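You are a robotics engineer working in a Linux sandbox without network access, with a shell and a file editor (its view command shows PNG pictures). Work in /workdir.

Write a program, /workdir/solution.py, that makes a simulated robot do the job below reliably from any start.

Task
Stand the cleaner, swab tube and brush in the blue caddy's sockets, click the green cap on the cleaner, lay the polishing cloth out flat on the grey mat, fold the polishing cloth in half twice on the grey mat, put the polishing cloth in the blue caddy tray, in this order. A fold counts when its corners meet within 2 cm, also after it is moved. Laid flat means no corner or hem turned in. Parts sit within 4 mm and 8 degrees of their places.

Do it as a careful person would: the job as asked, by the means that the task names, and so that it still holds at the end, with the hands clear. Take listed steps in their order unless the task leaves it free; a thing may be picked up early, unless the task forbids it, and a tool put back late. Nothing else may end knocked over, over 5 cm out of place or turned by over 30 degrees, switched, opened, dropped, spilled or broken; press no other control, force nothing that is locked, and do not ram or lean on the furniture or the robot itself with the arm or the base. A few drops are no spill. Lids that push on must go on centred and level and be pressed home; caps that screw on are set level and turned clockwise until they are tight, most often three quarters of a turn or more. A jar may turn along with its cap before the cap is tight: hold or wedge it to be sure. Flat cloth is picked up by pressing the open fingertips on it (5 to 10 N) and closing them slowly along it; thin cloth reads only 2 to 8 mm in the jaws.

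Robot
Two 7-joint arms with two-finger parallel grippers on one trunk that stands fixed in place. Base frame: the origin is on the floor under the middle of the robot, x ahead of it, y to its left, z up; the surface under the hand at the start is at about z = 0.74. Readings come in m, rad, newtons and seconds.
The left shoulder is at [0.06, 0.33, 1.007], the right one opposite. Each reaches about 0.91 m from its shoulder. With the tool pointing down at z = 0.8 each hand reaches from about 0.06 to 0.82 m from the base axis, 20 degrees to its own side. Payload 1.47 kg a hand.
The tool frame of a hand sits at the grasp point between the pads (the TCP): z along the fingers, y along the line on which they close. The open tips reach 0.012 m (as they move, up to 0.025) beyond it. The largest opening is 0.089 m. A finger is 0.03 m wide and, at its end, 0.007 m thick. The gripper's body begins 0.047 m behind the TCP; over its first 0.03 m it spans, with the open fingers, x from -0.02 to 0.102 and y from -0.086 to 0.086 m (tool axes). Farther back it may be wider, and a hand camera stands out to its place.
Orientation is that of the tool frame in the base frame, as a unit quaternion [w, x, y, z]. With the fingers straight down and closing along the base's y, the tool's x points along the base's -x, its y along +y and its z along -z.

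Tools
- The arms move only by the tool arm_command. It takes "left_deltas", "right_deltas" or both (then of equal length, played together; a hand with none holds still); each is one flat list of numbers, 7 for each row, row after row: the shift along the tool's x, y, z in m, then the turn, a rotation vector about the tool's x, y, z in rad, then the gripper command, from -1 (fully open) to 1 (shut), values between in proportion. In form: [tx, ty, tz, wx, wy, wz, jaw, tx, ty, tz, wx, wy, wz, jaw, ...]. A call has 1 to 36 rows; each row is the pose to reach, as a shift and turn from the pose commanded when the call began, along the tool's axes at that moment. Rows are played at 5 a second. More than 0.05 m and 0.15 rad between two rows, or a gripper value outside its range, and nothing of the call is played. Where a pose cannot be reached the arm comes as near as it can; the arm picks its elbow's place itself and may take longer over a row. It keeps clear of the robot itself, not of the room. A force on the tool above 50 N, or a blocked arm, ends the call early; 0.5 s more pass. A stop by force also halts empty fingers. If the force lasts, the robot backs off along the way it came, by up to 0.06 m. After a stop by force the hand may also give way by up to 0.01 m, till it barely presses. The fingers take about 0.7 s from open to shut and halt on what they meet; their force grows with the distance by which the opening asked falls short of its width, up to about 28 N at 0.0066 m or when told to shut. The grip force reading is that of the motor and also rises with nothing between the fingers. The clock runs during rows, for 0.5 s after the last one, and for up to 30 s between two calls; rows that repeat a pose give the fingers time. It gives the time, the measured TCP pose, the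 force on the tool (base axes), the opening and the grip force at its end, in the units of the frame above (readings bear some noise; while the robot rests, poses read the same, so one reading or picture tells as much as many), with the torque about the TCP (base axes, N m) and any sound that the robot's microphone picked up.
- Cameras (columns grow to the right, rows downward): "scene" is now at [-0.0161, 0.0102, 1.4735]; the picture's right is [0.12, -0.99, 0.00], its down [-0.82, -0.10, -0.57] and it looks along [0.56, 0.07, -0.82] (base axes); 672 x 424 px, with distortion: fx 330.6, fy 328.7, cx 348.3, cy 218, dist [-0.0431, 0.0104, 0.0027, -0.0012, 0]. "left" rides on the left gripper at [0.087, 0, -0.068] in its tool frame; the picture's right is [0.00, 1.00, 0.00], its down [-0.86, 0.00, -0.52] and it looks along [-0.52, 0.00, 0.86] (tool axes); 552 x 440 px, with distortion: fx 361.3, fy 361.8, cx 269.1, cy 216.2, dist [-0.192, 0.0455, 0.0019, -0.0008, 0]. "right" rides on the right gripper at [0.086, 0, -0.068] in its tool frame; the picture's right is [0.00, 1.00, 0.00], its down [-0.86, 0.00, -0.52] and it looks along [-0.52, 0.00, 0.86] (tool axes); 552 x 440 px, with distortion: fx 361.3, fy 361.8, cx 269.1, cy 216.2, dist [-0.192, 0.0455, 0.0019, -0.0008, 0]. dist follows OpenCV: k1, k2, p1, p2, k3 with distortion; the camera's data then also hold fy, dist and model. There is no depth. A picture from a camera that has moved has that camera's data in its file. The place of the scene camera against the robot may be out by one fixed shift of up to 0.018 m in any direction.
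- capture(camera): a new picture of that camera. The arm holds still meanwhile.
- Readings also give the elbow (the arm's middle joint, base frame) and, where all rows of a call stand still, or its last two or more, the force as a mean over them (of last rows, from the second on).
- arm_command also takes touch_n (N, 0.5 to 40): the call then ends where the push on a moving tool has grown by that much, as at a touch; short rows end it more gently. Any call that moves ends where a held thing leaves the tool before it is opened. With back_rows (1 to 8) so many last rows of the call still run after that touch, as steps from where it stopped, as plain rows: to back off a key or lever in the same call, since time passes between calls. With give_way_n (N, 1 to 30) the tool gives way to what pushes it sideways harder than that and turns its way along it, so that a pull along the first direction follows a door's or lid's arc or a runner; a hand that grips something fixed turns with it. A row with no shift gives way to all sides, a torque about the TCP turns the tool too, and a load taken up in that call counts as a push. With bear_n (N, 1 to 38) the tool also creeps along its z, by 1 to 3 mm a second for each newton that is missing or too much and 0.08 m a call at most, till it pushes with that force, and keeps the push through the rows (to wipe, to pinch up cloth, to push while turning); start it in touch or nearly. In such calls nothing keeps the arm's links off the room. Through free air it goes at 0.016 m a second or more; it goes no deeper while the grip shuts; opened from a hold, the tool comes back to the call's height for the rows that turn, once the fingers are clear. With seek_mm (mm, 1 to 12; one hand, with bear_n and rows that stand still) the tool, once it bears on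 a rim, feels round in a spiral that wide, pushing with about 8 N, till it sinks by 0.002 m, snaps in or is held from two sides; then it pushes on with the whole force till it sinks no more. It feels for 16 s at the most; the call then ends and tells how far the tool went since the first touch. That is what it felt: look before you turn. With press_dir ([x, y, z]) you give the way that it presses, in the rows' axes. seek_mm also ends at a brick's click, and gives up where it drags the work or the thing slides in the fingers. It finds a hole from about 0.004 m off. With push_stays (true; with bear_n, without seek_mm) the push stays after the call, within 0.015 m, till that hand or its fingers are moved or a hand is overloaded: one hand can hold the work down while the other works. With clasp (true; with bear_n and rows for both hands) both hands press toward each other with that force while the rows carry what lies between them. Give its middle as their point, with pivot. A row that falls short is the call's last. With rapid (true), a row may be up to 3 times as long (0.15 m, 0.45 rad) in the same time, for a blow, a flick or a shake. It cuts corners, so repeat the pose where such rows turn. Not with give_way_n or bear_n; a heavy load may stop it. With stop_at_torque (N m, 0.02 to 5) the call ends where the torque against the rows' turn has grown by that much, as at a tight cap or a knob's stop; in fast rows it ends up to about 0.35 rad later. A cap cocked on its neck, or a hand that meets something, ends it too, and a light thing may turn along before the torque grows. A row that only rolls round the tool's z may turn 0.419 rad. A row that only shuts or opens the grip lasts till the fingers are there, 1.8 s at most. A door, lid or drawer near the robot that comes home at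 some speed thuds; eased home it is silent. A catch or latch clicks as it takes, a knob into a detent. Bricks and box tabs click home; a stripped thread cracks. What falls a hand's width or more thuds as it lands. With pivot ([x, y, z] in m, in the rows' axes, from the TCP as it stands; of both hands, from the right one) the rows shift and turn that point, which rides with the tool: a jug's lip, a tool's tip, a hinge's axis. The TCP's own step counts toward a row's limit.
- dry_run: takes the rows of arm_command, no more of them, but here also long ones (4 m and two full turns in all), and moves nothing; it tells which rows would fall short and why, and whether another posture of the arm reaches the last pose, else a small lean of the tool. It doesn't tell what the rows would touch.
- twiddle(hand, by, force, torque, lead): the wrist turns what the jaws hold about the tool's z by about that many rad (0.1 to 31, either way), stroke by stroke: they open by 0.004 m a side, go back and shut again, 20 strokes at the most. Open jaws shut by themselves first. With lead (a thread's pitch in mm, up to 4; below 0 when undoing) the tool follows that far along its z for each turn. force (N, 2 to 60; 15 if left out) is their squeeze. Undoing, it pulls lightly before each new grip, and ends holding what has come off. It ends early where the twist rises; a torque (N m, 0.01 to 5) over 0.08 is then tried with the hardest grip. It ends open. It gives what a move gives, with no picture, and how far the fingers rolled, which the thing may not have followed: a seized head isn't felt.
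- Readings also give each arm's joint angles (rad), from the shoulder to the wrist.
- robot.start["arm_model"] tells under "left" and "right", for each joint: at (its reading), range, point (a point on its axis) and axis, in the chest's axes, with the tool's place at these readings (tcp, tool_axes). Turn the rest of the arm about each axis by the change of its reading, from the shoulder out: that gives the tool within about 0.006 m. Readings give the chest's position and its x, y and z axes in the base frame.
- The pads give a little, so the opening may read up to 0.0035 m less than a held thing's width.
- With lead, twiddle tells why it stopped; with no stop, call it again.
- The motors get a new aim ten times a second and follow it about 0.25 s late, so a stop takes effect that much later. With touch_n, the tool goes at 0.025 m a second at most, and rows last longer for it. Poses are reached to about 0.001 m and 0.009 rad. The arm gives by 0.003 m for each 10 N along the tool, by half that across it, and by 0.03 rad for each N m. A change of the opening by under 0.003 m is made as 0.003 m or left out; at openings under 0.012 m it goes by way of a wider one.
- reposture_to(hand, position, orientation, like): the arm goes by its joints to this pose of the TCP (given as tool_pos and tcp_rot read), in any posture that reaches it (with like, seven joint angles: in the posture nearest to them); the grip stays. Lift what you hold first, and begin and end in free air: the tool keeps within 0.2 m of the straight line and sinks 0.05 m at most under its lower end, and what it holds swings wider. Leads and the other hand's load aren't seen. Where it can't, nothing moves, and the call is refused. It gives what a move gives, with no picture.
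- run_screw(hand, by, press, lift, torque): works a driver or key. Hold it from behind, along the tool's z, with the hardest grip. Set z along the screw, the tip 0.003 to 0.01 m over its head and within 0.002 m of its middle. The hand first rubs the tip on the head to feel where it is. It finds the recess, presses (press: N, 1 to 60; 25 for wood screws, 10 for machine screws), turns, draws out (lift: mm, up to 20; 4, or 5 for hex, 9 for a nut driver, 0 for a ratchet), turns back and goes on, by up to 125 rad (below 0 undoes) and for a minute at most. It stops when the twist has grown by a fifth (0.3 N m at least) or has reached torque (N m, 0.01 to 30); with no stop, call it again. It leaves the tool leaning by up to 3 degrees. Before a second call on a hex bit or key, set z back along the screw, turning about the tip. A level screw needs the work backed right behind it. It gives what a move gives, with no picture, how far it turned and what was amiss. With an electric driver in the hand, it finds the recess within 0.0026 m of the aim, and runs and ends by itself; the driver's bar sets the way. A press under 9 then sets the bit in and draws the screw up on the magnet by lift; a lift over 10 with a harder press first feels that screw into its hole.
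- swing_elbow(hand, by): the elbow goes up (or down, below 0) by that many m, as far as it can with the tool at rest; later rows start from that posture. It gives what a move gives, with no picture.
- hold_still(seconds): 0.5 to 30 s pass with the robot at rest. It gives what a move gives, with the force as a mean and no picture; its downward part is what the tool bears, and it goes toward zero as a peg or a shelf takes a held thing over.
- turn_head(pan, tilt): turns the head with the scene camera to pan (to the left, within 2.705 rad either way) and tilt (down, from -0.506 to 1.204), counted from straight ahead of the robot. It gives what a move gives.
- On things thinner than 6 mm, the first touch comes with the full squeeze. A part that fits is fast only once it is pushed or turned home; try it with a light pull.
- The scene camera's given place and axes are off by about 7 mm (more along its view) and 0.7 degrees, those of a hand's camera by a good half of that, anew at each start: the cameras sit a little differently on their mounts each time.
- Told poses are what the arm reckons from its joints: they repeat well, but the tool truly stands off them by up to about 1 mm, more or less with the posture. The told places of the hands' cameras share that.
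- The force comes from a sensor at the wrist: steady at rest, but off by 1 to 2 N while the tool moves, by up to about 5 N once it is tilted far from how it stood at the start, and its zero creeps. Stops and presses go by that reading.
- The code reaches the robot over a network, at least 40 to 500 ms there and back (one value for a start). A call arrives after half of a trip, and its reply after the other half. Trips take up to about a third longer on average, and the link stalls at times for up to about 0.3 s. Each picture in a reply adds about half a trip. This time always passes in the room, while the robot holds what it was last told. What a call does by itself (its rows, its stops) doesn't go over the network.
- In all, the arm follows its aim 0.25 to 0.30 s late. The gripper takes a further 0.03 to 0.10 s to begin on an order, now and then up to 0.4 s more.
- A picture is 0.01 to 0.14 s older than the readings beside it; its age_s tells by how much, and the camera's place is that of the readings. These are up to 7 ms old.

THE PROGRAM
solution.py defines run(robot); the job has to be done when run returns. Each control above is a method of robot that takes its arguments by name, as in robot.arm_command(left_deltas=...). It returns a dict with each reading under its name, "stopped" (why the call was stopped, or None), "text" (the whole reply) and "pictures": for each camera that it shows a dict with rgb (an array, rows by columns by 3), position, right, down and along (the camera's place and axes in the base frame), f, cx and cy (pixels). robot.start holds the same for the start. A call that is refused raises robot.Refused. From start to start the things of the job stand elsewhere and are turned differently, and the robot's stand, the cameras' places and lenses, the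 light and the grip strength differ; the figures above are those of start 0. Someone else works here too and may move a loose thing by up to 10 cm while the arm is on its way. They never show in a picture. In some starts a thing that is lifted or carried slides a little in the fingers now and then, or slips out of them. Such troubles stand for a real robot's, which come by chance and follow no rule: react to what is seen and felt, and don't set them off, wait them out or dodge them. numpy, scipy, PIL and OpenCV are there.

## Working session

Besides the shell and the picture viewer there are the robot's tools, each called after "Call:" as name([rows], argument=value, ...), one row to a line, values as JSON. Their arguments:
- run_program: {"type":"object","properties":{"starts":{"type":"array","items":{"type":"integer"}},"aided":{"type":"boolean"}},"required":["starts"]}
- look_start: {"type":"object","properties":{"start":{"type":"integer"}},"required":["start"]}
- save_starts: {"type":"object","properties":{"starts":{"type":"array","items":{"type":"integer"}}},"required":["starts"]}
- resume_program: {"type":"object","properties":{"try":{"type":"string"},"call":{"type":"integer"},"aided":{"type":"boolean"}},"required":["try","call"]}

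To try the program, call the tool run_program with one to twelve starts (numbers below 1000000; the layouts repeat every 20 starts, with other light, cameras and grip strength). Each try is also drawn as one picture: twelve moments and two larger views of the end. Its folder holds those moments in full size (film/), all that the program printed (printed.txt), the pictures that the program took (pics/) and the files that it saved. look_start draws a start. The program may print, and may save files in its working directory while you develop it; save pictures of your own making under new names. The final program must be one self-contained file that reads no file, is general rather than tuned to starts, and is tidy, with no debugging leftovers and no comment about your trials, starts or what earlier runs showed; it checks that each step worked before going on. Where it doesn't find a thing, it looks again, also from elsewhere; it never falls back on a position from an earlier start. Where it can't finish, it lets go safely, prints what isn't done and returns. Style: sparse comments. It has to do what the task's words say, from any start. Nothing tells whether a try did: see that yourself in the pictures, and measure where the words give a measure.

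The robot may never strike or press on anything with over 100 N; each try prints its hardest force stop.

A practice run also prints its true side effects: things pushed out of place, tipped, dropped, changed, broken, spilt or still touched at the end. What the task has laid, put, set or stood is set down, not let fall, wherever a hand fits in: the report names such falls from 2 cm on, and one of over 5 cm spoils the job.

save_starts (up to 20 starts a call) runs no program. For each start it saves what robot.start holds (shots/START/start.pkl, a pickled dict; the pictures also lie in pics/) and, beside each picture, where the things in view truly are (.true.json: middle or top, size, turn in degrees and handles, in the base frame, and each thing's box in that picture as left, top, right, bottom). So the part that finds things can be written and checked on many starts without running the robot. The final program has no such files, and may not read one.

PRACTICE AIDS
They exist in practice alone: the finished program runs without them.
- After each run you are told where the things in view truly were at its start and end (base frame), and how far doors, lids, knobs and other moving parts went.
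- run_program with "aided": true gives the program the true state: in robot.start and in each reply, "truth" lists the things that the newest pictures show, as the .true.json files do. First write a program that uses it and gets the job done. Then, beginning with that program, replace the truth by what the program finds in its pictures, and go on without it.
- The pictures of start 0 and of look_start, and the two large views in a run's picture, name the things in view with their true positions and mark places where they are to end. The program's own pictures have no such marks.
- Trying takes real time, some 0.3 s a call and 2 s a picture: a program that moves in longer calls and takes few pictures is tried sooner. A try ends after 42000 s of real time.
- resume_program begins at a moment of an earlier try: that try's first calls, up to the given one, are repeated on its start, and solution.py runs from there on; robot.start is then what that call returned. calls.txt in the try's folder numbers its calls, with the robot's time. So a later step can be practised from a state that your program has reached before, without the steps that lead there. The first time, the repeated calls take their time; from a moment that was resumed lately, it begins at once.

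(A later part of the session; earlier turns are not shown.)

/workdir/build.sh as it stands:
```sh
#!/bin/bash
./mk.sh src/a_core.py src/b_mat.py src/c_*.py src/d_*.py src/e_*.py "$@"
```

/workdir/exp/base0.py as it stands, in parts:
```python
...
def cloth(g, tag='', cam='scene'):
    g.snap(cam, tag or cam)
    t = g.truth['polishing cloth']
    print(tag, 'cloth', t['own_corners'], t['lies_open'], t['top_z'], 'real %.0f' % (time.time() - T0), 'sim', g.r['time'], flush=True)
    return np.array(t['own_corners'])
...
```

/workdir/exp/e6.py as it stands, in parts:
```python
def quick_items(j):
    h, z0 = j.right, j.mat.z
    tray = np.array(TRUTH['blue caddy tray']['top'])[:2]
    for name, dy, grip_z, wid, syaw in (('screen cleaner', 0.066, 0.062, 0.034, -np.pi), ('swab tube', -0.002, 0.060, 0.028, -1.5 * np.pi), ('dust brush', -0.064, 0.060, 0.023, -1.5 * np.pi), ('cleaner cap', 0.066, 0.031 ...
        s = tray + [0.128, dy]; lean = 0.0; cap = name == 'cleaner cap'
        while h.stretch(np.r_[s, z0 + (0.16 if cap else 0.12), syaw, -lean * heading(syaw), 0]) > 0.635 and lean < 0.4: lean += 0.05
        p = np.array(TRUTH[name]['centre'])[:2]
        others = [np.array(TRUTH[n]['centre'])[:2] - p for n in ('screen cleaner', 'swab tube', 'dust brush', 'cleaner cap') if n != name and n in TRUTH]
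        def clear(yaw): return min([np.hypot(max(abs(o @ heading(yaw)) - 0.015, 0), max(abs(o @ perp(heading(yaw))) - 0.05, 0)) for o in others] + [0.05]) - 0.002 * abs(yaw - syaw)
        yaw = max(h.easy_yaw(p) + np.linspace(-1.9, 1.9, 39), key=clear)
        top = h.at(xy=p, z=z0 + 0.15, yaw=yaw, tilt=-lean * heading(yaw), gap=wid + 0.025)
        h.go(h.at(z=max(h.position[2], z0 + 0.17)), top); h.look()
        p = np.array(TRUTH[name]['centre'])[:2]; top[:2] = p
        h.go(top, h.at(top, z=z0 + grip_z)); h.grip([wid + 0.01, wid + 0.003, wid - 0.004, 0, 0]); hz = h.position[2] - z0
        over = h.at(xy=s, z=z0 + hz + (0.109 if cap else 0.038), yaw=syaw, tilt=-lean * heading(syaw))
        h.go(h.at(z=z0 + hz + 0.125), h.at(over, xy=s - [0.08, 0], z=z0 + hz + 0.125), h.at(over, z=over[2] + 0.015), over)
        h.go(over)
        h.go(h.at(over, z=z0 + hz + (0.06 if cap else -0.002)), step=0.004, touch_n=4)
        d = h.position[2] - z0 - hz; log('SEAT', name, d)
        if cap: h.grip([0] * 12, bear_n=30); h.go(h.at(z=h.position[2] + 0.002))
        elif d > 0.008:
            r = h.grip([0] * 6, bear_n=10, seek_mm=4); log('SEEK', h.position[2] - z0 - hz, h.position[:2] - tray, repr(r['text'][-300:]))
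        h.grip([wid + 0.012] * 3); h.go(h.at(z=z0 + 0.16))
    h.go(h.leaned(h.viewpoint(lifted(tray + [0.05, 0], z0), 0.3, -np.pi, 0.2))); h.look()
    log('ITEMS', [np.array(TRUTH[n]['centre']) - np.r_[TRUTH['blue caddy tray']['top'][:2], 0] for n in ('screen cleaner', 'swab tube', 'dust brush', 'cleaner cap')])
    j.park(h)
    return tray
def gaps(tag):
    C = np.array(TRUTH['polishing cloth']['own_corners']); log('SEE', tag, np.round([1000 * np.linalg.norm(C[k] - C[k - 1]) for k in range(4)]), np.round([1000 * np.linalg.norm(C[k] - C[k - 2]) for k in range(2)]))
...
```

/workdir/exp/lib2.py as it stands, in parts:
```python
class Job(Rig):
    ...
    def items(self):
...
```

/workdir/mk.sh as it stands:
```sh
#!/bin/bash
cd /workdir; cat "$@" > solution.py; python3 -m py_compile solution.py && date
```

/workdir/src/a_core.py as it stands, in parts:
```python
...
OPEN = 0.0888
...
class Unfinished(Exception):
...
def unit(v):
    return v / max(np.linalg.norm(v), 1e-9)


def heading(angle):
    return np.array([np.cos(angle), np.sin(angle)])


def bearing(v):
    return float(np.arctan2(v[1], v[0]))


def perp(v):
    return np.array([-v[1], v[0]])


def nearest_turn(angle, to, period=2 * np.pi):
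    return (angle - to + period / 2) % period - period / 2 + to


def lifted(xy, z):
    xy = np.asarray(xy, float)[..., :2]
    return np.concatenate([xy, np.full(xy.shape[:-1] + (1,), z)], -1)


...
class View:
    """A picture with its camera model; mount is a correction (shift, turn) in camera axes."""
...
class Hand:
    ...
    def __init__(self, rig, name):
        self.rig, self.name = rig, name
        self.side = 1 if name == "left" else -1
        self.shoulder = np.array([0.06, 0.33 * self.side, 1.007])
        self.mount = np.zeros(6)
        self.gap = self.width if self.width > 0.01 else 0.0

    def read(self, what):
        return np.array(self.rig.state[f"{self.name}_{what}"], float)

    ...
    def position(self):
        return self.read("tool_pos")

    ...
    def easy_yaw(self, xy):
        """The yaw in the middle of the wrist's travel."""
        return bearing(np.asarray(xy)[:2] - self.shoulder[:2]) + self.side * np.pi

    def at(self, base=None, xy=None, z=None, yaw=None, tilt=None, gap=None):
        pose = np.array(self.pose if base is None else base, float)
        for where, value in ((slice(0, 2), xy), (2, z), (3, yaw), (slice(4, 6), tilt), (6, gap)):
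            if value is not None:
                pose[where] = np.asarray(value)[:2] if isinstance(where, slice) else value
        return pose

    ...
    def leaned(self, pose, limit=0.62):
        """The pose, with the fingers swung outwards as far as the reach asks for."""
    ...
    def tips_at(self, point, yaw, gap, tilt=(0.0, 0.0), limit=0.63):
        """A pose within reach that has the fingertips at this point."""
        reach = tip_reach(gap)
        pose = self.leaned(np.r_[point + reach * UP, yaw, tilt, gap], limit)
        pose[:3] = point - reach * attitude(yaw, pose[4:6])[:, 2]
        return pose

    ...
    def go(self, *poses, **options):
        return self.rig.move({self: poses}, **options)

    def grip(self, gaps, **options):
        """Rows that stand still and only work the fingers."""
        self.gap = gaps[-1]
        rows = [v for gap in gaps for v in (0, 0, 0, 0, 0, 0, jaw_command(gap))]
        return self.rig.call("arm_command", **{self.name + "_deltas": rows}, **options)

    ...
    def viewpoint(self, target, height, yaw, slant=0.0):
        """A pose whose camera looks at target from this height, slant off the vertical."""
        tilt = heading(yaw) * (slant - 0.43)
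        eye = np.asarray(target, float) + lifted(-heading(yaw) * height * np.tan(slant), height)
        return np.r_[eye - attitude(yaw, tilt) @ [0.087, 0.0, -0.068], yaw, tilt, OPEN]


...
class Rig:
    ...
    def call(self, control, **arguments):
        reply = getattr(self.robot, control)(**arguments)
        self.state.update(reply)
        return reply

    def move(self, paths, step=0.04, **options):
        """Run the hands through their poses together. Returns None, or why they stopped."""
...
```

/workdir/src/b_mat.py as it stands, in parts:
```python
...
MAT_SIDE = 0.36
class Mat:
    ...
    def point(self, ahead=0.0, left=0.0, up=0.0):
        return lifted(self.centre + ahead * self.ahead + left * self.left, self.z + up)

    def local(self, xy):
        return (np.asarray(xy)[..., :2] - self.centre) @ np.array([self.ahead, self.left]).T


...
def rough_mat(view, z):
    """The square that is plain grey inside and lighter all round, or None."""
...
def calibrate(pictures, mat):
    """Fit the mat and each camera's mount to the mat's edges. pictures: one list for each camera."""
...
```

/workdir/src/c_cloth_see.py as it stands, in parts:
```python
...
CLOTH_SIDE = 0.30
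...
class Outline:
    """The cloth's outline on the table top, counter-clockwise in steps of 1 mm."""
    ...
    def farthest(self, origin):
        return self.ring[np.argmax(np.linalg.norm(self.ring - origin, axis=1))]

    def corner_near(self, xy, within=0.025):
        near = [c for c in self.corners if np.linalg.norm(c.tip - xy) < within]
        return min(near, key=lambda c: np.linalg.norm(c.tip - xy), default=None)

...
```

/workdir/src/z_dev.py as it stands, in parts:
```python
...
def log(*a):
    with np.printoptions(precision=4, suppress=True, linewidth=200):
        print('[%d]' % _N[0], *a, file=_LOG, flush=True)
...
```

```bash
cd /workdir && cat > src/d_bench.py <<'E'


# ---------------------------------------------------------------- the bench

class Bench(Rig):
    """The robot at its bench: knows the mat, and where the hands wait."""

    mat = None
    edge = -0.23

    def other(self, hand):
        return self.right if hand is self.left else self.left

    def parked(self, hand):
        return hand.at(xy=(0.38, self.mat.centre[1] + hand.side * 0.38), z=1.02, yaw=hand.side * 2.7,
                       tilt=(0, 0), gap=OPEN)

    def raised(self, hand):
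        return hand.leaned(hand.at(z=max(hand.position[2], self.mat.z + 0.15)))

    def park(self, *hands):
        return self.move({h: [self.raised(h), self.parked(h)] for h in hands})

    def alone(self, hand, *poses):
        """Take one hand through these poses while the other, unless it is busy, makes room."""
        other = self.other(hand)
        paths = {hand: [self.raised(hand), *poses]}
        if not other.busy and np.linalg.norm(other.position - self.parked(other)[:3]) > 0.02:
            paths[hand].insert(0, self.raised(hand))
            paths[other] = [self.raised(other)] + [self.parked(other)] * (len(poses) + 1)
        return self.move(paths) and hand.go(*poses)

    def survey(self):
        self.mat = rough_mat(View(self.state['pictures']['scene']), 0.74)
        self.park(*self.hands)
        shots = []
        for h in self.hands:
            shots.append([])
            for turn, height, slant in ((0, 0.42, 0.1), (-1.3, 0.40, 0.35), (0.0, 0.30, 0.45), (1.3, 0.34, 0.0)):
                m = self.mat.point()
                h.go(h.leaned(h.viewpoint(m, height, h.easy_yaw(m) + turn * h.side, slant)))
                v = h.look(); shots[-1].append(v.picture)
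                if len(shots[0]) == 1: self.mat = rough_mat(v, 0.74)
            self.park(h)
        self.mat, mounts = calibrate(shots, self.mat)
        self.left.mount, self.right.mount = mounts
        log('MAT', self.mat.centre, self.mat.z, self.mat.angle, *mounts)
        self.mat.z = 0.74
E
python - <<'E'
s=open('src/a_core.py').read()
s=s.replace("        self.gap = self.width if self.width > 0.01 else 0.0\n","        self.gap = self.width if self.width > 0.01 else 0.0\n        self.busy = False\n")
open('src/a_core.py','w').write(s)
s=open('src/c_cloth_see.py').read()
s+='''
    def quad(self):
        """The four outermost points, counter-clockwise from the near right one."""
        box = self.box()
        tips = [self.ring[np.argmax(self.ring @ (unit(box[k] - box[k - 1]) + unit(box[k] - box[k - 3])))]
                for k in range(4)]
        return np.array(sorted(tips, key=lambda p: bearing(p - self.centre)))
'''
open('src/c_cloth_see.py','w').write(s)
E
cat > src/e_cloth.py <<'E'


# ---------------------------------------------------------------- handling the cloth

PINCH_GAP = 0.036
HOLDING = 0.0007
WRIST_TRAVEL = 2.85


class Spot:
    """Where to pinch, and the direction of the ridge that the pinch raises."""

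    def __init__(self, xy, ridge):
        self.xy, self.ridge = np.asarray(xy, float), unit(np.asarray(ridge, float))


def corner_spot(corner):
    return Spot(corner.tip + (0.03 if corner.angle > 72 else 0.04) * corner.inward, corner.inward)


def tip_spot(outline, tip):
    inward = unit(outline.ring[np.linalg.norm(outline.ring - tip, axis=1) < 0.06].mean(0) - tip)
    return Spot(tip + 0.032 * inward, inward)


def hem_spot(corner, k):
    along = unit(corner.ends[k] - corner.tip)
    inward = perp(along) * (1 - 2 * k)
    return Spot(corner.tip + np.clip(corner.lengths[k] - 0.03, 0.045, 0.11) * along + 0.014 * inward, inward)


class Cloth:
    """The moves that the hands make with the cloth.

    Held cloth is carried through stations (ahead, left, up, swing) in the mat's frame: the place of
    the middle between the fingertips, and how far the held line is turned from lying across the mat.
    """

    def __init__(self, bench):
        self.bench, self.mat = bench, bench.mat
        self.left, self.right = bench.hands
        self.where = self.mat.point(0, 0.2)[:2]
        self.yaws, self.span, self.swing = {}, 0.0, 0.0

    def view(self, hand, where, turn=0.0, slant=0.12, height=0.46):
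        aim = lifted(where, self.mat.z)
        yaw = nearest_turn(self.mat.angle + np.pi + turn, hand.easy_yaw(aim))
        self.bench.alone(hand, hand.leaned(hand.viewpoint(aim, height, yaw, slant)))
        return Outline(hand.look(), where, self.mat.z + 0.001)

    def look(self, hand=None):
        for _ in range(3):
            where = self.where
            outline = self.view(hand or (self.left if self.mat.local(where)[1] > -0.15 else self.right), where)
            if not outline.corners:
                raise Unfinished("the cloth is not in sight")
            self.where = outline.centre
            if np.abs(self.where - where).max() < 0.06:
                break
        return outline

    def grip_pose(self, hand, spot, swing, stations, partner=None, gap=PINCH_GAP):
        """The pose for a pinch, with a yaw that lets the wrist follow the stations."""
        def cost(yaw):
            strain = max([abs(yaw - hand.easy_yaw(spot.xy))] + [
                abs(yaw - swing + s[3] - hand.easy_yaw(self.mat.point(s[0], s[1] + 0.12 * hand.side * bool(partner))))
                for s in stations])
            facing = -heading(yaw) @ unit(partner.xy - spot.xy) if partner else 0
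            return strain + 9 * (strain > WRIST_TRAVEL) + 1.3 * facing
        yaw = min(bearing(spot.ridge) + np.pi * np.arange(-3, 4), key=cost)
        return hand.tips_at(lifted(spot.xy, self.mat.z), yaw, gap, limit=0.645)

    def pinch(self, poses):
        """Press the open fingertips on the cloth, close them slowly and lift a little."""
        def above(hand, up, aside=0.0):
            pose = poses[hand]
            return hand.leaned(hand.at(pose, xy=pose[:2] + aside * hand.side * self.mat.left, z=pose[2] + up), 0.645)
        if len(poses) == 1:
            hand, = poses
            stop = self.bench.alone(hand, above(hand, 0.1), above(hand, 0.008))
        else:
            stop = self.bench.move({h: [self.bench.raised(h), above(h, 0.13, 0.06), above(h, 0.06), above(h, 0.008)]
                                    for h in poses})
        if stop:
            log('STOP', stop)
            return False
        closing = [1] * 7 + [0.83, 0.67, 0.5, 0.33, 0.17, 0, 0, 0]
        self.bench.move({h: [h.at(gap=p[6] * t) for t in closing] for h, p in poses.items()}, bear_n=8)
        self.bench.move({h: [h.at(z=h.position[2] + 0.03)] for h in poses}, step=0.015)
        for hand in poses:
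            hand.busy = True
        log('PINCH', [h.width for h in poses])
        return self.holds()

    def holds(self):
        return all(hand.width > HOLDING for hand in self.bench.hands if hand.busy)

    def take_up(self, swing=None):
        """Begin to carry what is pinched."""
        hands = [hand for hand in self.bench.hands if hand.busy]
        line = hands[0].tips[:2] - hands[-1].tips[:2]
        self.span = np.linalg.norm(line)
        self.swing = nearest_turn(bearing(line) - bearing(self.mat.left), 0.0) if swing is None else swing
        self.yaws = {hand: hand.pose[3] - self.swing for hand in hands}
        return self.mat.local(hands[0].tips + hands[-1].tips - lifted(self.mat.centre, 0)) / 1 - self.mat.local(self.mat.centre) if 0 else self.mat.local((hands[0].tips + hands[-1].tips) / 2)

    def carry(self, *stations, step=0.04, **options):
        def pose(hand, ahead, left, up, swing):
            aside = hand.side * self.span / 2 * perp(heading(self.mat.angle + swing))
            return hand.tips_at(self.mat.point(ahead, left, up) + lifted(aside, 0), self.yaws[hand] + swing, 0.0)
        stop = self.bench.move({h: [pose(h, *s) for s in stations] for h in self.yaws}, step=step, **options)
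        if stop and not options: log('STOP', stop)
        return stop

    def hoist(self, left, up):
        """Lift the cloth with both hands until it hangs across the mat, and pull it taut."""
        start, end = np.r_[self.take_up(), 0.03, self.swing], np.array([-0.1, left, up, 0.0])
        self.span = min(self.span - 0.012, 0.26)
        self.carry(*[np.r_[start + (end - start) * t] + [0, 0, 0.25 * up * np.sin(np.pi * t), 0]
                     for t in (0.2, 0.4, 0.6, 0.8, 1)])
        self.span = 0.42
        self.carry(end, step=0.008, touch_n=2.2)
        self.span = np.linalg.norm(self.left.tips - self.right.tips) - 0.007
        log('SPAN', self.span, self.left.width, self.right.width)

    def comb(self, left, hang, *onwards):
        """Hang the cloth in front of the table and draw it up over the edge, which straightens its hem."""
        edge = self.bench.edge
        self.carry((edge - 0.03, left, hang + 0.04, 0), (edge - 0.03, left, 0.55 * hang, 0))
        if self.carry((edge + 0.03, left, 0.48 * hang, 0), *onwards, step=0.025):
            self.carry(onwards[-1], step=0.025)

    def lay(self, left, hang, end):
        self.comb(left, hang, (end - 0.15, left, 0.2 * hang, 0), (end - 0.03, left, 0.013, 0), (end, left, 0.004, 0))

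    def release(self, gap=0.04):
        hands = [hand for hand in self.bench.hands if hand.busy]
        if hands:
            self.bench.move({h: [h.at(gap=gap * t) for t in (0.25, 0.5, 0.75, 1, 1)]
                             + [h.at(gap=gap, z=h.position[2] + 0.02)] for h in hands})
        for hand in hands:
            hand.busy = False

    def pinch_pair(self, a, b, left=0.0):
        """Pinch two spots, each with the hand that suits it."""
        def share(pair):
            spots = dict(zip(self.bench.hands, pair))
            swing = nearest_turn(bearing(pair[0].xy - pair[1].xy) - bearing(self.mat.left), 0.0)
            stations = [(self.bench.edge - 0.03, left, 0, 0), (0.12, left, 0, 0)]
            poses = {h: self.grip_pose(h, s, swing, stations, spots[self.bench.other(h)]) for h, s in spots.items()}
            return abs(swing) + 6 * max(np.linalg.norm(p[4:6]) for p in poses.values()), poses
        return self.pinch(min(map(share, ((a, b), (b, a))), key=lambda s: s[0])[1])

    def stroke(self, anchor, aim, length):
        """Hold the cloth down at anchor and wipe a fingertip outwards to aim, which turns a flap out."""
        way = unit(aim - anchor)
        hand = self.left if way @ self.mat.left > 0 else self.right
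        holder = self.bench.other(hand)
        yaws = bearing(way) + 2 * np.pi * np.arange(-1, 2)
        easy = holder.easy_yaw(anchor)
        yaw = np.clip(min(yaws, key=lambda y: abs(y - easy)), easy - 2.4, easy + 2.4)
        hold = holder.tips_at(lifted(anchor, self.mat.z), yaw, PINCH_GAP, limit=0.645)
        yaw = nearest_turn(bearing(perp(way)), hand.easy_yaw(aim), np.pi)
        start, end = [hand.tips_at(lifted(aim + d * way, self.mat.z + 0.0015), yaw, 0.0, limit=0.645)
                      for d in (-length, 0.018)]
        stop = self.bench.move({
            holder: [self.bench.raised(holder), holder.at(hold, xy=anchor - 0.05 * way, z=hold[2] + 0.1),
                     holder.at(hold, z=hold[2] + 0.006)],
            hand: [self.bench.raised(hand), hand.leaned(hand.at(start, xy=start[:2] + 0.05 * way, z=start[2] + 0.1)),
                   hand.at(start, z=start[2] + 0.03)]})
        if stop:
            log('STOP', stop)
            return
        holder.grip([PINCH_GAP] * 6, bear_n=12, push_stays=True)
        hand.go(start, start, end, step=0.015)
        self.bench.move({h: [h.at(z=h.position[2] + 0.04)] for h in self.bench.hands})

    def press(self, lines, force=3.0, seconds=0.0):
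        """Press each hand's shut fingers on the start of its line and slide them to its end."""
        def pose(hand, k, up):
            a, b = lines[hand]
            yaw = nearest_turn(bearing(perp(b - a)), hand.easy_yaw(a), np.pi)
            return hand.tips_at(lifted(lines[hand][k], self.mat.z + up), yaw, 0.0, limit=0.645)
        if len(lines) == 1:
            hand, = lines
            stop = self.bench.alone(hand, pose(hand, 0, 0.08), pose(hand, 0, 0.008))
        else:
            stop = self.bench.move({h: [self.bench.raised(h), pose(h, 0, 0.08), pose(h, 0, 0.008)] for h in lines})
        if stop:
            log('STOP', stop)
            return
        low = 0.001 - 0.0003 * force
        self.bench.move({h: [pose(h, 0, 0.003), pose(h, 0, low), pose(h, 0, low), pose(h, 1, low)] for h in lines}, step=0.01)
        if seconds:
            self.bench.call("hold_still", seconds=seconds)
        self.bench.move({h: [h.at(z=h.position[2] + 0.04)] for h in lines})


class Spreading(Cloth):
    """From a heap to a flat square."""

    def draw_out(self, spot):
        """Hang the cloth from one spot and lay it out at full length. The left hand keeps hold."""
        pose = self.grip_pose(self.left, spot, 0.0, [])
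        if not self.pinch({self.left: pose}):
            return False
        self.take_up(pose[3] - nearest_turn(self.mat.angle, self.left.easy_yaw(self.mat.centre), np.pi))
        here = self.mat.local(self.left.tips)
        self.carry((*here, 0.3, self.swing), (-0.03, -0.12, 0.43, 0), (-0.03, -0.12, 0.43, 0))
        self.carry((-0.03, -0.12, 0.4, 0), (-0.03, -0.07, 0.365, 0), (-0.03, 0.26, 0.03, 0), (-0.03, 0.29, 0.015, 0), step=0.025)
        self.where = self.mat.point(-0.03, 0.05)[:2]
        return self.holds()

    def tail_spot(self, outline, head):
        """A point on a hem near the end opposite head, well off the line between the two."""
        tail = outline.farthest(head)
        line = unit(tail - head)
        options = [hem_spot(c, k) for c in outline.corners for k in (0, 1)
                   if np.linalg.norm(c.tip - tail) < 0.03 and c.lengths[k] > 0.05]
        options = [s for s in options if np.linalg.norm(s.xy - head) > 0.2]
        return max(options, key=lambda s: abs((s.xy - head) @ perp(line)), default=tip_spot(outline, tail))

    def open_up(self, spot):
        """Lay the cloth so that its lowest corners come out."""
        if self.draw_out(spot):
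            outline = self.view(self.right, self.mat.point(-0.02, 0.0)[:2]); log('SEE tail')
            if outline.corners:
                tail = self.tail_spot(outline, self.left.tips[:2])
                pose = self.grip_pose(self.right, tail, 0.0, [(self.bench.edge, 0.04, 0, 0)], Spot(self.left.tips[:2], (1, 0)))
                if self.pinch({self.right: pose}):
                    self.hoist(0.04, 0.33)
                    self.lay(0.04, 0.26, 0.1)
                    self.where = self.mat.point(0.0, 0.04)[:2]
        self.release()

    def lay_by_hem(self, a, b):
        """Hang the cloth from two neighbouring corners and lay it on the mat."""
        if self.pinch_pair(corner_spot(a), corner_spot(b)):
            flipped = perp(self.left.tips[:2] - self.right.tips[:2]) @ a.inward < 0
            log('FLIP', flipped)
            self.hoist(0.0, 0.31)
            self.lay(0.0, 0.27, 0.085 if flipped else 0.12)
            self.where = self.mat.centre
        self.release()

    def hem_cost(self, hem):
        a, b = hem
        far = max(min(np.linalg.norm(c.tip - h.shoulder[:2]) for h in self.bench.hands) for c in hem)
        return (1 - abs(self.mat.left @ unit(a.tip - b.tip)) + 60 * max(a.blunt, b.blunt)
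                + 20 * max(far - 0.7, 0) + (abs(a.angle - 90) + abs(b.angle - 90)) / 100)

    def turned_in(self, outline, hem):
        """Where the two corners opposite this hem should be, for those that are not there."""
        a, b = hem
        inward = perp(unit(b.tip - a.tip))
        missing = []
        for corner, k in ((a, 1), (b, 0)):
            side = unit(corner.ends[k] - corner.tip) if corner.lengths[k] > 0.12 else inward
            place = corner.tip + (CLOTH_SIDE - 0.005) * unit(side if side @ inward > 0.95 else inward)
            found = outline.corner_near(place, 0.035)
            if not (found and found.angle < 108 and found.blunt < 0.008
                    and np.linalg.norm(found.tip - corner.tip) > CLOTH_SIDE - 0.024):
                missing.append(place)
        return missing

    def turn_out(self, outline, hem, missing):
        middle = (hem[0].tip + hem[1].tip) / 2
        inward = perp(unit(hem[1].tip - hem[0].tip))
        for place in missing:
            if len(missing) == 2:
                self.stroke(middle + 0.035 * inward, place + 0.018 * unit(sum(missing) - 2 * place), 0.125)
            else:
                self.stroke(place + 0.29 * unit(middle + CLOTH_SIDE / 2 * inward - place), place, 0.125)

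    def smooth(self, outline):
        """Draw the wrinkles out along both diagonals."""
        tips = outline.quad()
        for pair in sorted((tips[0::2], tips[1::2]), key=lambda p: -np.linalg.norm(p[0] - p[1])):
            a, b = sorted(pair, key=lambda p: -p @ self.mat.left)
            way = unit(a - b)
            self.press({self.left: (a - 0.045 * way, a - 0.012 * way), self.right: (b + 0.045 * way, b + 0.012 * way)})

    def is_flat(self, outline, share):
        tips = outline.quad()
        corners = [outline.corner_near(tip, 0.012) for tip in tips]
        return (outline.area > share * CLOTH_SIDE ** 2
                and all(c and c.angle < 108 and c.blunt < 0.008 for c in corners)
                and np.linalg.norm(tips - np.roll(tips, 1, 0), axis=1).min() > CLOTH_SIDE - 0.02
                and np.abs(self.mat.local(outline.ring)).max() < MAT_SIDE / 2 + 0.015)

    def spread(self):
        wiped = smoothed = 9
        laid_from = 0.0
        for _ in range(24):
            outline = self.look()
            hems = sorted(outline.hems(), key=self.hem_cost)
            q = outline.quad(); gaps('area %.4f' % outline.area, [(int(c.angle), int(1000 * c.blunt), [int(100 * l) for l in c.lengths]) for c in outline.corners if c.angle < 125], len(hems), np.round(1000 * np.linalg.norm(q - np.roll(q, 1, 0), axis=1)))
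            if self.is_flat(outline, 0.9 if smoothed else 0.93):
                return outline
            if _tm.time() - _T0 > BUDGET: break
            open_ = hems and outline.area > 0.7 * CLOTH_SIDE ** 2
            hem = min(hems, key=lambda h: len(self.turned_in(outline, h)) + 0.1 * self.hem_cost(h), default=None)
            missing = self.turned_in(outline, hem) if open_ else []
            if missing and wiped < 2:
                wiped += 1; log('ACT wipe', missing)
                self.turn_out(outline, hem, missing)
            elif open_ and not missing and smoothed < 2:
                smoothed += 1; log('ACT smooth')
                self.smooth(outline)
            elif hems and (open_ or outline.area > laid_from + 0.008):
                wiped, smoothed, laid_from = 0, 0, outline.area; log('ACT hem')
                self.lay_by_hem(*hems[0])
            else:
                wiped, smoothed, laid_from = 9, 9, 0.0; log('ACT open')
                self.open_up(tip_spot(outline, outline.farthest(outline.centre)))
        raise Unfinished("the cloth is not laid flat")


class Folding(Spreading):
    """Each fold lifts the cloth by its middle line, so that both halves hang alike."""

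    def corner_heights(self, outline):
        """The corners in space, from this picture and a second one from the side."""
        second = self.view(self.left, outline.centre, np.pi / 2, 0.45, 0.42)
        points = []
        for tip, other in zip(outline.quad(), second.quad()):
            rays = [(o.view.origin, unit(lifted(p, o.z) - o.view.origin)) for o, p in ((outline, tip), (second, other))]
            across = [np.eye(3) - np.outer(ray, ray) for _, ray in rays]
            points.append(np.linalg.solve(sum(across), sum(a @ origin for a, (origin, _) in zip(across, rays))))
        return np.array(points)

    def fold_once(self, tips):
        a, b = (tips[0] + tips[1]) / 2, (tips[2] + tips[3]) / 2
        across = unit(b - a)
        spots = Spot(a + INSET * across, perp(tips[1] - tips[0])), Spot(b - INSET * across, perp(tips[2] - tips[3]))
        if self.pinch_pair(*spots):
            self.hoist(0.0, 0.19)
            self.lay(0.0, 0.15, 0.04)
            self.where = self.mat.point(-0.03, 0)[:2]
        self.release(0.03)

    def fold_again(self, outline, under):
        """The half on side under (1 left, -1 right) ends at the bottom, and the fold towards the tray."""
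        tips = outline.quad()
        spot = Spot(tips.mean(0), perp(tips[2] + tips[3] - tips[0] - tips[1]))
        yaw = nearest_turn(bearing(spot.ridge), np.pi, np.pi)
        if self.pinch({self.left: self.left.tips_at(lifted(spot.xy, self.mat.z), yaw, GAP2)}):
            self.take_up(yaw - self.mat.angle - np.pi + under * np.pi / 2)
            self.carry((*self.mat.local(spot.xy), 0.17, self.swing), step=0.025)
            arc = [(-0.13 + 0.135 * np.sin(t), 0.03 + 0.14 * np.cos(t), 0.06 - 0.012 * t, -t) for t in np.linspace(0, np.pi / 2, 7)]
            self.comb(0.17, 0.15, *arc, (0.005, -0.08, 0.015, -np.pi / 2), (0.005, -0.11, 0.008, -np.pi / 2))
            self.where = self.mat.point(0, -0.05)[:2]
        self.release(0.03)

    def stow(self, outline, tray):
        """One finger pins the stack while the other pushes its fold up against it; then draw it into the tray."""
        hand, tips = self.right, outline.quad()
        fold = (tips[0] + tips[1]) / 2
        out = -perp(unit(tips[1] - tips[0]))
        yaw = nearest_turn(bearing(perp(out)), -np.pi, np.pi)

        def pose(gap, up):
            return hand.tips_at(lifted(fold + (0.004 - PINCH_GAP + gap / 2) * out, self.mat.z + up), yaw, gap, -0.08 * out, 0.645)
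        self.bench.alone(hand, pose(PINCH_GAP, 0.08), pose(PINCH_GAP, 0.008))
        hand.grip([PINCH_GAP] * 7, bear_n=8)
        low = hand.tips[2] - self.mat.z - 0.002
        hand.go(*[pose(gap, low) for gap in np.r_[np.linspace(PINCH_GAP, 0, 9), 0, 0]])
        hand.go(hand.at(z=self.mat.z + 0.05), step=0.015)
        hand.busy = True; log('PINCH', hand.width)
        if self.holds():
            self.take_up(yaw - self.mat.angle + np.pi)
            ahead, left = self.mat.local(tray) - [0.01, 0]
            self.carry((ahead, left + 0.15, 0.045, 0), (ahead, left + 0.03, 0.045, 0), (ahead, left - 0.053, 0.015, 0), step=0.025)
            self.where = tray
        self.release(0.045)
E
python - <<'E'
import re
s=open('/workdir/src/e_cloth.py').read()
s=s.replace("return self.mat.local(hands[0].tips + hands[-1].tips - lifted(self.mat.centre, 0)) / 1 - self.mat.local(self.mat.centre) if 0 else self.mat.local((hands[0].tips + hands[-1].tips) / 2)","return self.mat.local((hands[0].tips + hands[-1].tips) / 2)")
open('/workdir/src/e_cloth.py','w').write(s)
s=open('/workdir/exp/e6.py').read()
open('/workdir/exp/items.py','w').write(s[:s.index('def gaps')])
E
cat >> src/z_dev.py <<'E'
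def gaps(tag, *more):
    t = TRUTH.get('polishing cloth')
    if not t: return log('SEE', tag, *more)
    C = np.array(t['own_corners']); log('SEE', tag, t['lies_open'], np.round([1000 * np.linalg.norm(C[k] - C[k - 1]) for k in range(4)]), np.round([1000 * np.linalg.norm(C[k] - C[k - 2]) for k in range(2)]), 'z', np.round(1000 * (C[:, 2] - 0.74)), *more)
E
cat > exp/e17.py <<'E'
BUDGET = 3600; INSET = 0.02; GAP2 = 0.04
def cloth_part(j, c, tray):
    o = c.spread()
    P = c.corner_heights(o); gaps('stereo', np.round(P * 1000))
    c.fold_once(P[:, :2]); o = c.look(); q = o.quad(); gaps('fold1', np.round(1000 * np.linalg.norm(q - np.roll(q, 1, 0), axis=1)))
    c.fold_again(o, 1 if P[3, 2] > P[0, 2] else -1); o = c.look(); q = o.quad(); gaps('fold2', np.round(1000 * np.linalg.norm(q - np.roll(q, 1, 0), axis=1)))
    c.stow(o, tray); o = c.look(); gaps('tray')
def run(robot):
    j = Bench(robot)
    try:
        j.survey(); tray = quick_items(j)
        cloth_part(j, Folding(j), tray)
    except Exception:
        import traceback; log(traceback.format_exc())
E
./build.sh src/z_dev.py exp/items.py exp/e17.py; python -c "import solution"; rm -f log.txt; grep -E "SEAT|SEEK|ITEMS|stopped" runs/007_start8/log.txt | head -20 | cut -c1-330;  grep -E "SEAT|SEEK" runs/007_start[56]/log.txt | cut -c1-330
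```

```text
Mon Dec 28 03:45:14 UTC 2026
[11]   . l t25 r56 [ 0.536  0.016  0.766  2.558 -0.004  0.001  0.   ] w 0.0 F [0.2 0.3 0.2] {'touch_n': 3} stopped in row 8 (left hand): the force on the tool changed by as much as was asked; the c 
[22]   . r t49 r97 [ 0.535  0.015  0.765 -2.511 -0.003  0.003  0.   ] w 0.0 F [-0.3  0.1  0.4] {'touch_n': 3} stopped in row 9 (right hand): the force on the tool changed by as much as was asked; the  
[30]   . r t68 r133 [ 0.653 -0.199  0.807 -3.146  0.     0.006  0.   ] w 0.034 F [-0.1  0.1  0. ] {'touch_n': 4} stopped in row 10 (right hand): the force on the tool changed by as much as was asked; the 
[30] SEAT screen cleaner 0.0040000000000000036
[39]   . r t86 r172 [ 0.653 -0.267  0.829 -4.714  0.006  0.003  0.   ] w 0.0279 F [-0.9  0.2  0.6] {'touch_n': 4} stopped in row 5 (right hand): the force on the tool changed by as much as was asked; the  
[39] SEAT swab tube 0.028800000000000048
[40] SEEK 0.0037000000000000366 [0.1223 0.0062] "w: [0.26, -0.2481, 1.2111]\nright joints allow a turn about the tool's z of: [1.92, -5.236]\nthe right tool went since the first touch: [-0.0063, 0.008, -0.0001]\nchest position: [-0.0002, 0.0, 1.007]\nchest axes: [[1.0, 0.0, 0.0004], [0.0, 1.0, 0.0], [-0.0004, 0.0, 1.0]]\nhead pa
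[49]   . r t115 r238 [ 0.654 -0.33   0.832 -4.712 -0.001  0.001  0.   ] w 0.0216 F [-0.4  0.2 -0.2] {'touch_n': 4} stopped in row 4 (right hand): the force on the tool changed by as much as was asked; the  
[49] SEAT dust brush 0.03200000000000003
[50] SEEK 0.031200000000000006 [ 0.1283 -0.0656] "[0.2579, -0.274, 1.2218]\nright joints allow a turn about the tool's z of: [1.92, -5.061]\nthe right tool went since the first touch: [-0.0005, -0.0007, -0.0005]\nchest position: [-0.0001, 0.0, 1.007]\nchest axes: [[1.0, 0.0, 0.0002], [0.0, 1.0, 0.0], [-0.0002, 0.0, 1.0]]\nhead p
[59]   . r t150 r326 [ 0.653 -0.199  0.877 -3.144  0.    -0.     0.   ] w 0.0288 F [-0.2 -0.2  0.2] {'touch_n': 4} stopped in row 4 (right hand): the force on the tool changed by as much as was asked; the  
[59] SEAT cleaner cap 0.10599999999999998
[65] ITEMS [array([0.127, 0.068, 0.795]), array([ 0.128, -0.001,  0.783]), array([ 0.055, -0.077,  0.765]), array([0.168, 0.064, 0.757])]
[70]   . l t168 r382 [ 0.645  0.301  0.768  3.162 -0.     0.002  0.036] w 0.0359 F [-0.1  0.1  0.9] {'touch_n': 3} stopped in row 5 (left hand): the force on the tool changed by as much as was asked; the c 
[80]   . r t194 r623 [ 0.412  0.11   0.768 -3.086  0.    -0.002  0.036] w 0.0363 F [-0.3  0.2  1.3] {'touch_n': 3} stopped in row 4 (right hand): the force on the tool changed by as much as was asked; the  
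[84]   . l t208 r777 [0.49  0.232 1.084 3.581 0.004 0.001 0.   ] w 0.0027 F [ 0.6 -2.1  0. ] {'touch_n': 3} stopped in row 4 (right hand): the force on the tool changed by as much as was asked; the  
[84]   . r t208 r777 [ 0.491 -0.033  1.085 -2.646 -0.001  0.006  0.   ] w 0.0023 F [-0.8  2.3  0.4] {'touch_n': 3} stopped in row 4 (right hand): the force on the tool changed by as much as was asked; the  
[93]   . l t237 r946 [0.647 0.284 0.768 4.335 0.    0.    0.036] w 0.0359 F [0.2 0.3 1.6] {'touch_n': 3} stopped in row 4 (left hand): the force on the tool changed by as much as was asked; the c 
[94]   . r t239 r958 [ 0.495  0.19   0.766 -3.302  0.006  0.004  0.036] w 0.0363 F [-0.4 -0.2  0.5] {'touch_n': 3} stopped in row 5 (right hand): the force on the tool changed by as much as was asked; the  
[102]   . l t258 r1044 [ 0.564  0.249  0.768  2.143  0.004 -0.     0.036] w 0.0359 F [0.6 0.  2.2] {'touch_n': 3} stopped in row 5 (left hand): the force on the tool changed by as much as was asked; the c 
runs/007_start5/log.txt:[30] SEAT screen cleaner 0.02849999999999997
runs/007_start5/log.txt:[31] SEEK 0.0038000000000000256 [0.1275 0.0661] 'e first touch: [-0.0003, -0.0006, -0.0247]\nchest position: [0.0, -0.0, 1.0069]\nchest axes: [[1.0, 0.0, 0.0], [0.0, 1.0, 0.0], [0.0, 0.0, 1.0]]\nhead pan, tilt: [-0.082, 0.991]\nstopped in row 6 (right hand): it sank and bears again, or is held from two si
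runs/007_start5/log.txt:[40] SEAT swab tube 0.0036999999999999256
runs/007_start5/log.txt:[49] SEAT dust brush 0.02849999999999997
runs/007_start5/log.txt:[50] SEEK 0.0026999999999999247 [ 0.1214 -0.0589] ".2339, -0.3249, 1.248]\nright joints allow a turn about the tool's z of: [2.269, -5.236]\nthe right tool went since the first touch: [-0.0066, 0.0058, -0.0006]\nchest position: [-0.0003, -0.0, 1.0069]\nchest axes: [[1.0, 0.0, 0.0003], [0.0, 1.0, 0.0], [-0
runs/007_start5/log.txt:[59] SEAT cleaner cap 0.10460000000000003
runs/007_start6/log.txt:[30] SEAT screen cleaner 0.02849999999999997
runs/007_start6/log.txt:[31] SEEK 0.0034000000000000696 [0.1254 0.0655] 'first touch: [-0.0022, -0.0008, -0.0249]\nchest position: [-0.0, -0.0001, 1.007]\nchest axes: [[1.0, 0.0, 0.0], [0.0, 1.0, 0.0], [0.0, 0.0, 1.0]]\nhead pan, tilt: [-0.11, 0.988]\nstopped in row 6 (right hand): it sank and bears again, or is held from two si
runs/007_start6/log.txt:[40] SEAT swab tube 0.028299999999999992
runs/007_start6/log.txt:[41] SEEK 0.0030999999999999917 [0.1282 0.0076] " [0.262, -0.2309, 1.2009]\nright joints allow a turn about the tool's z of: [1.92, -5.236]\nthe right tool went since the first touch: [0.0001, 0.01, -0.0002]\nchest position: [-0.0002, -0.0001, 1.007]\nchest axes: [[1.0, 0.0, 0.0003], [0.0, 1.0, 0.0], [-0.
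runs/007_start6/log.txt:[50] SEAT dust brush 0.03160000000000007
runs/007_start6/log.txt:[51] SEEK 0.0031999999999999806 [ 0.1306 -0.0585] 'e first touch: [0.0017, 0.0057, -0.0282]\nchest position: [-0.0, -0.0001, 1.007]\nchest axes: [[1.0, 0.0, 0.0], [0.0, 1.0, 0.0], [0.0, 0.0, 1.0]]\nhead pan, tilt: [-0.11, 0.988]\nstopped in row 6 (right hand): it sank and bears again, or is held from two 
runs/007_start6/log.txt:[60] SEAT cleaner cap 0.10570000000000002
```

```bash
cd /workdir && python - <<'E'
s=open('exp/items.py').read()
s=s.replace("""        h.go(over)
""","""        h.look(); tray = np.array(TRUTH['blue caddy tray']['top'])[:2]; over[:2] = tray + [0.128, dy]
        h.go(over)
""").replace("0.066, 0.062","0.0665, 0.062").replace("0.066, 0.031","0.0665, 0.031").replace("-0.064, 0.060","-0.0645, 0.060")
s=s.replace("log('SEEK', h.position[2] - z0 - hz, h.position[:2] - tray, repr(r['text'][-300:]))","log('SEEK', h.position[2] - z0 - hz, h.position[:2] - tray)")
open('exp/items.py','w').write(s)
E
./build.sh src/z_dev.py exp/items.py exp/e17.py
```

```text
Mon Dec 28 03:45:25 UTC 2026
```

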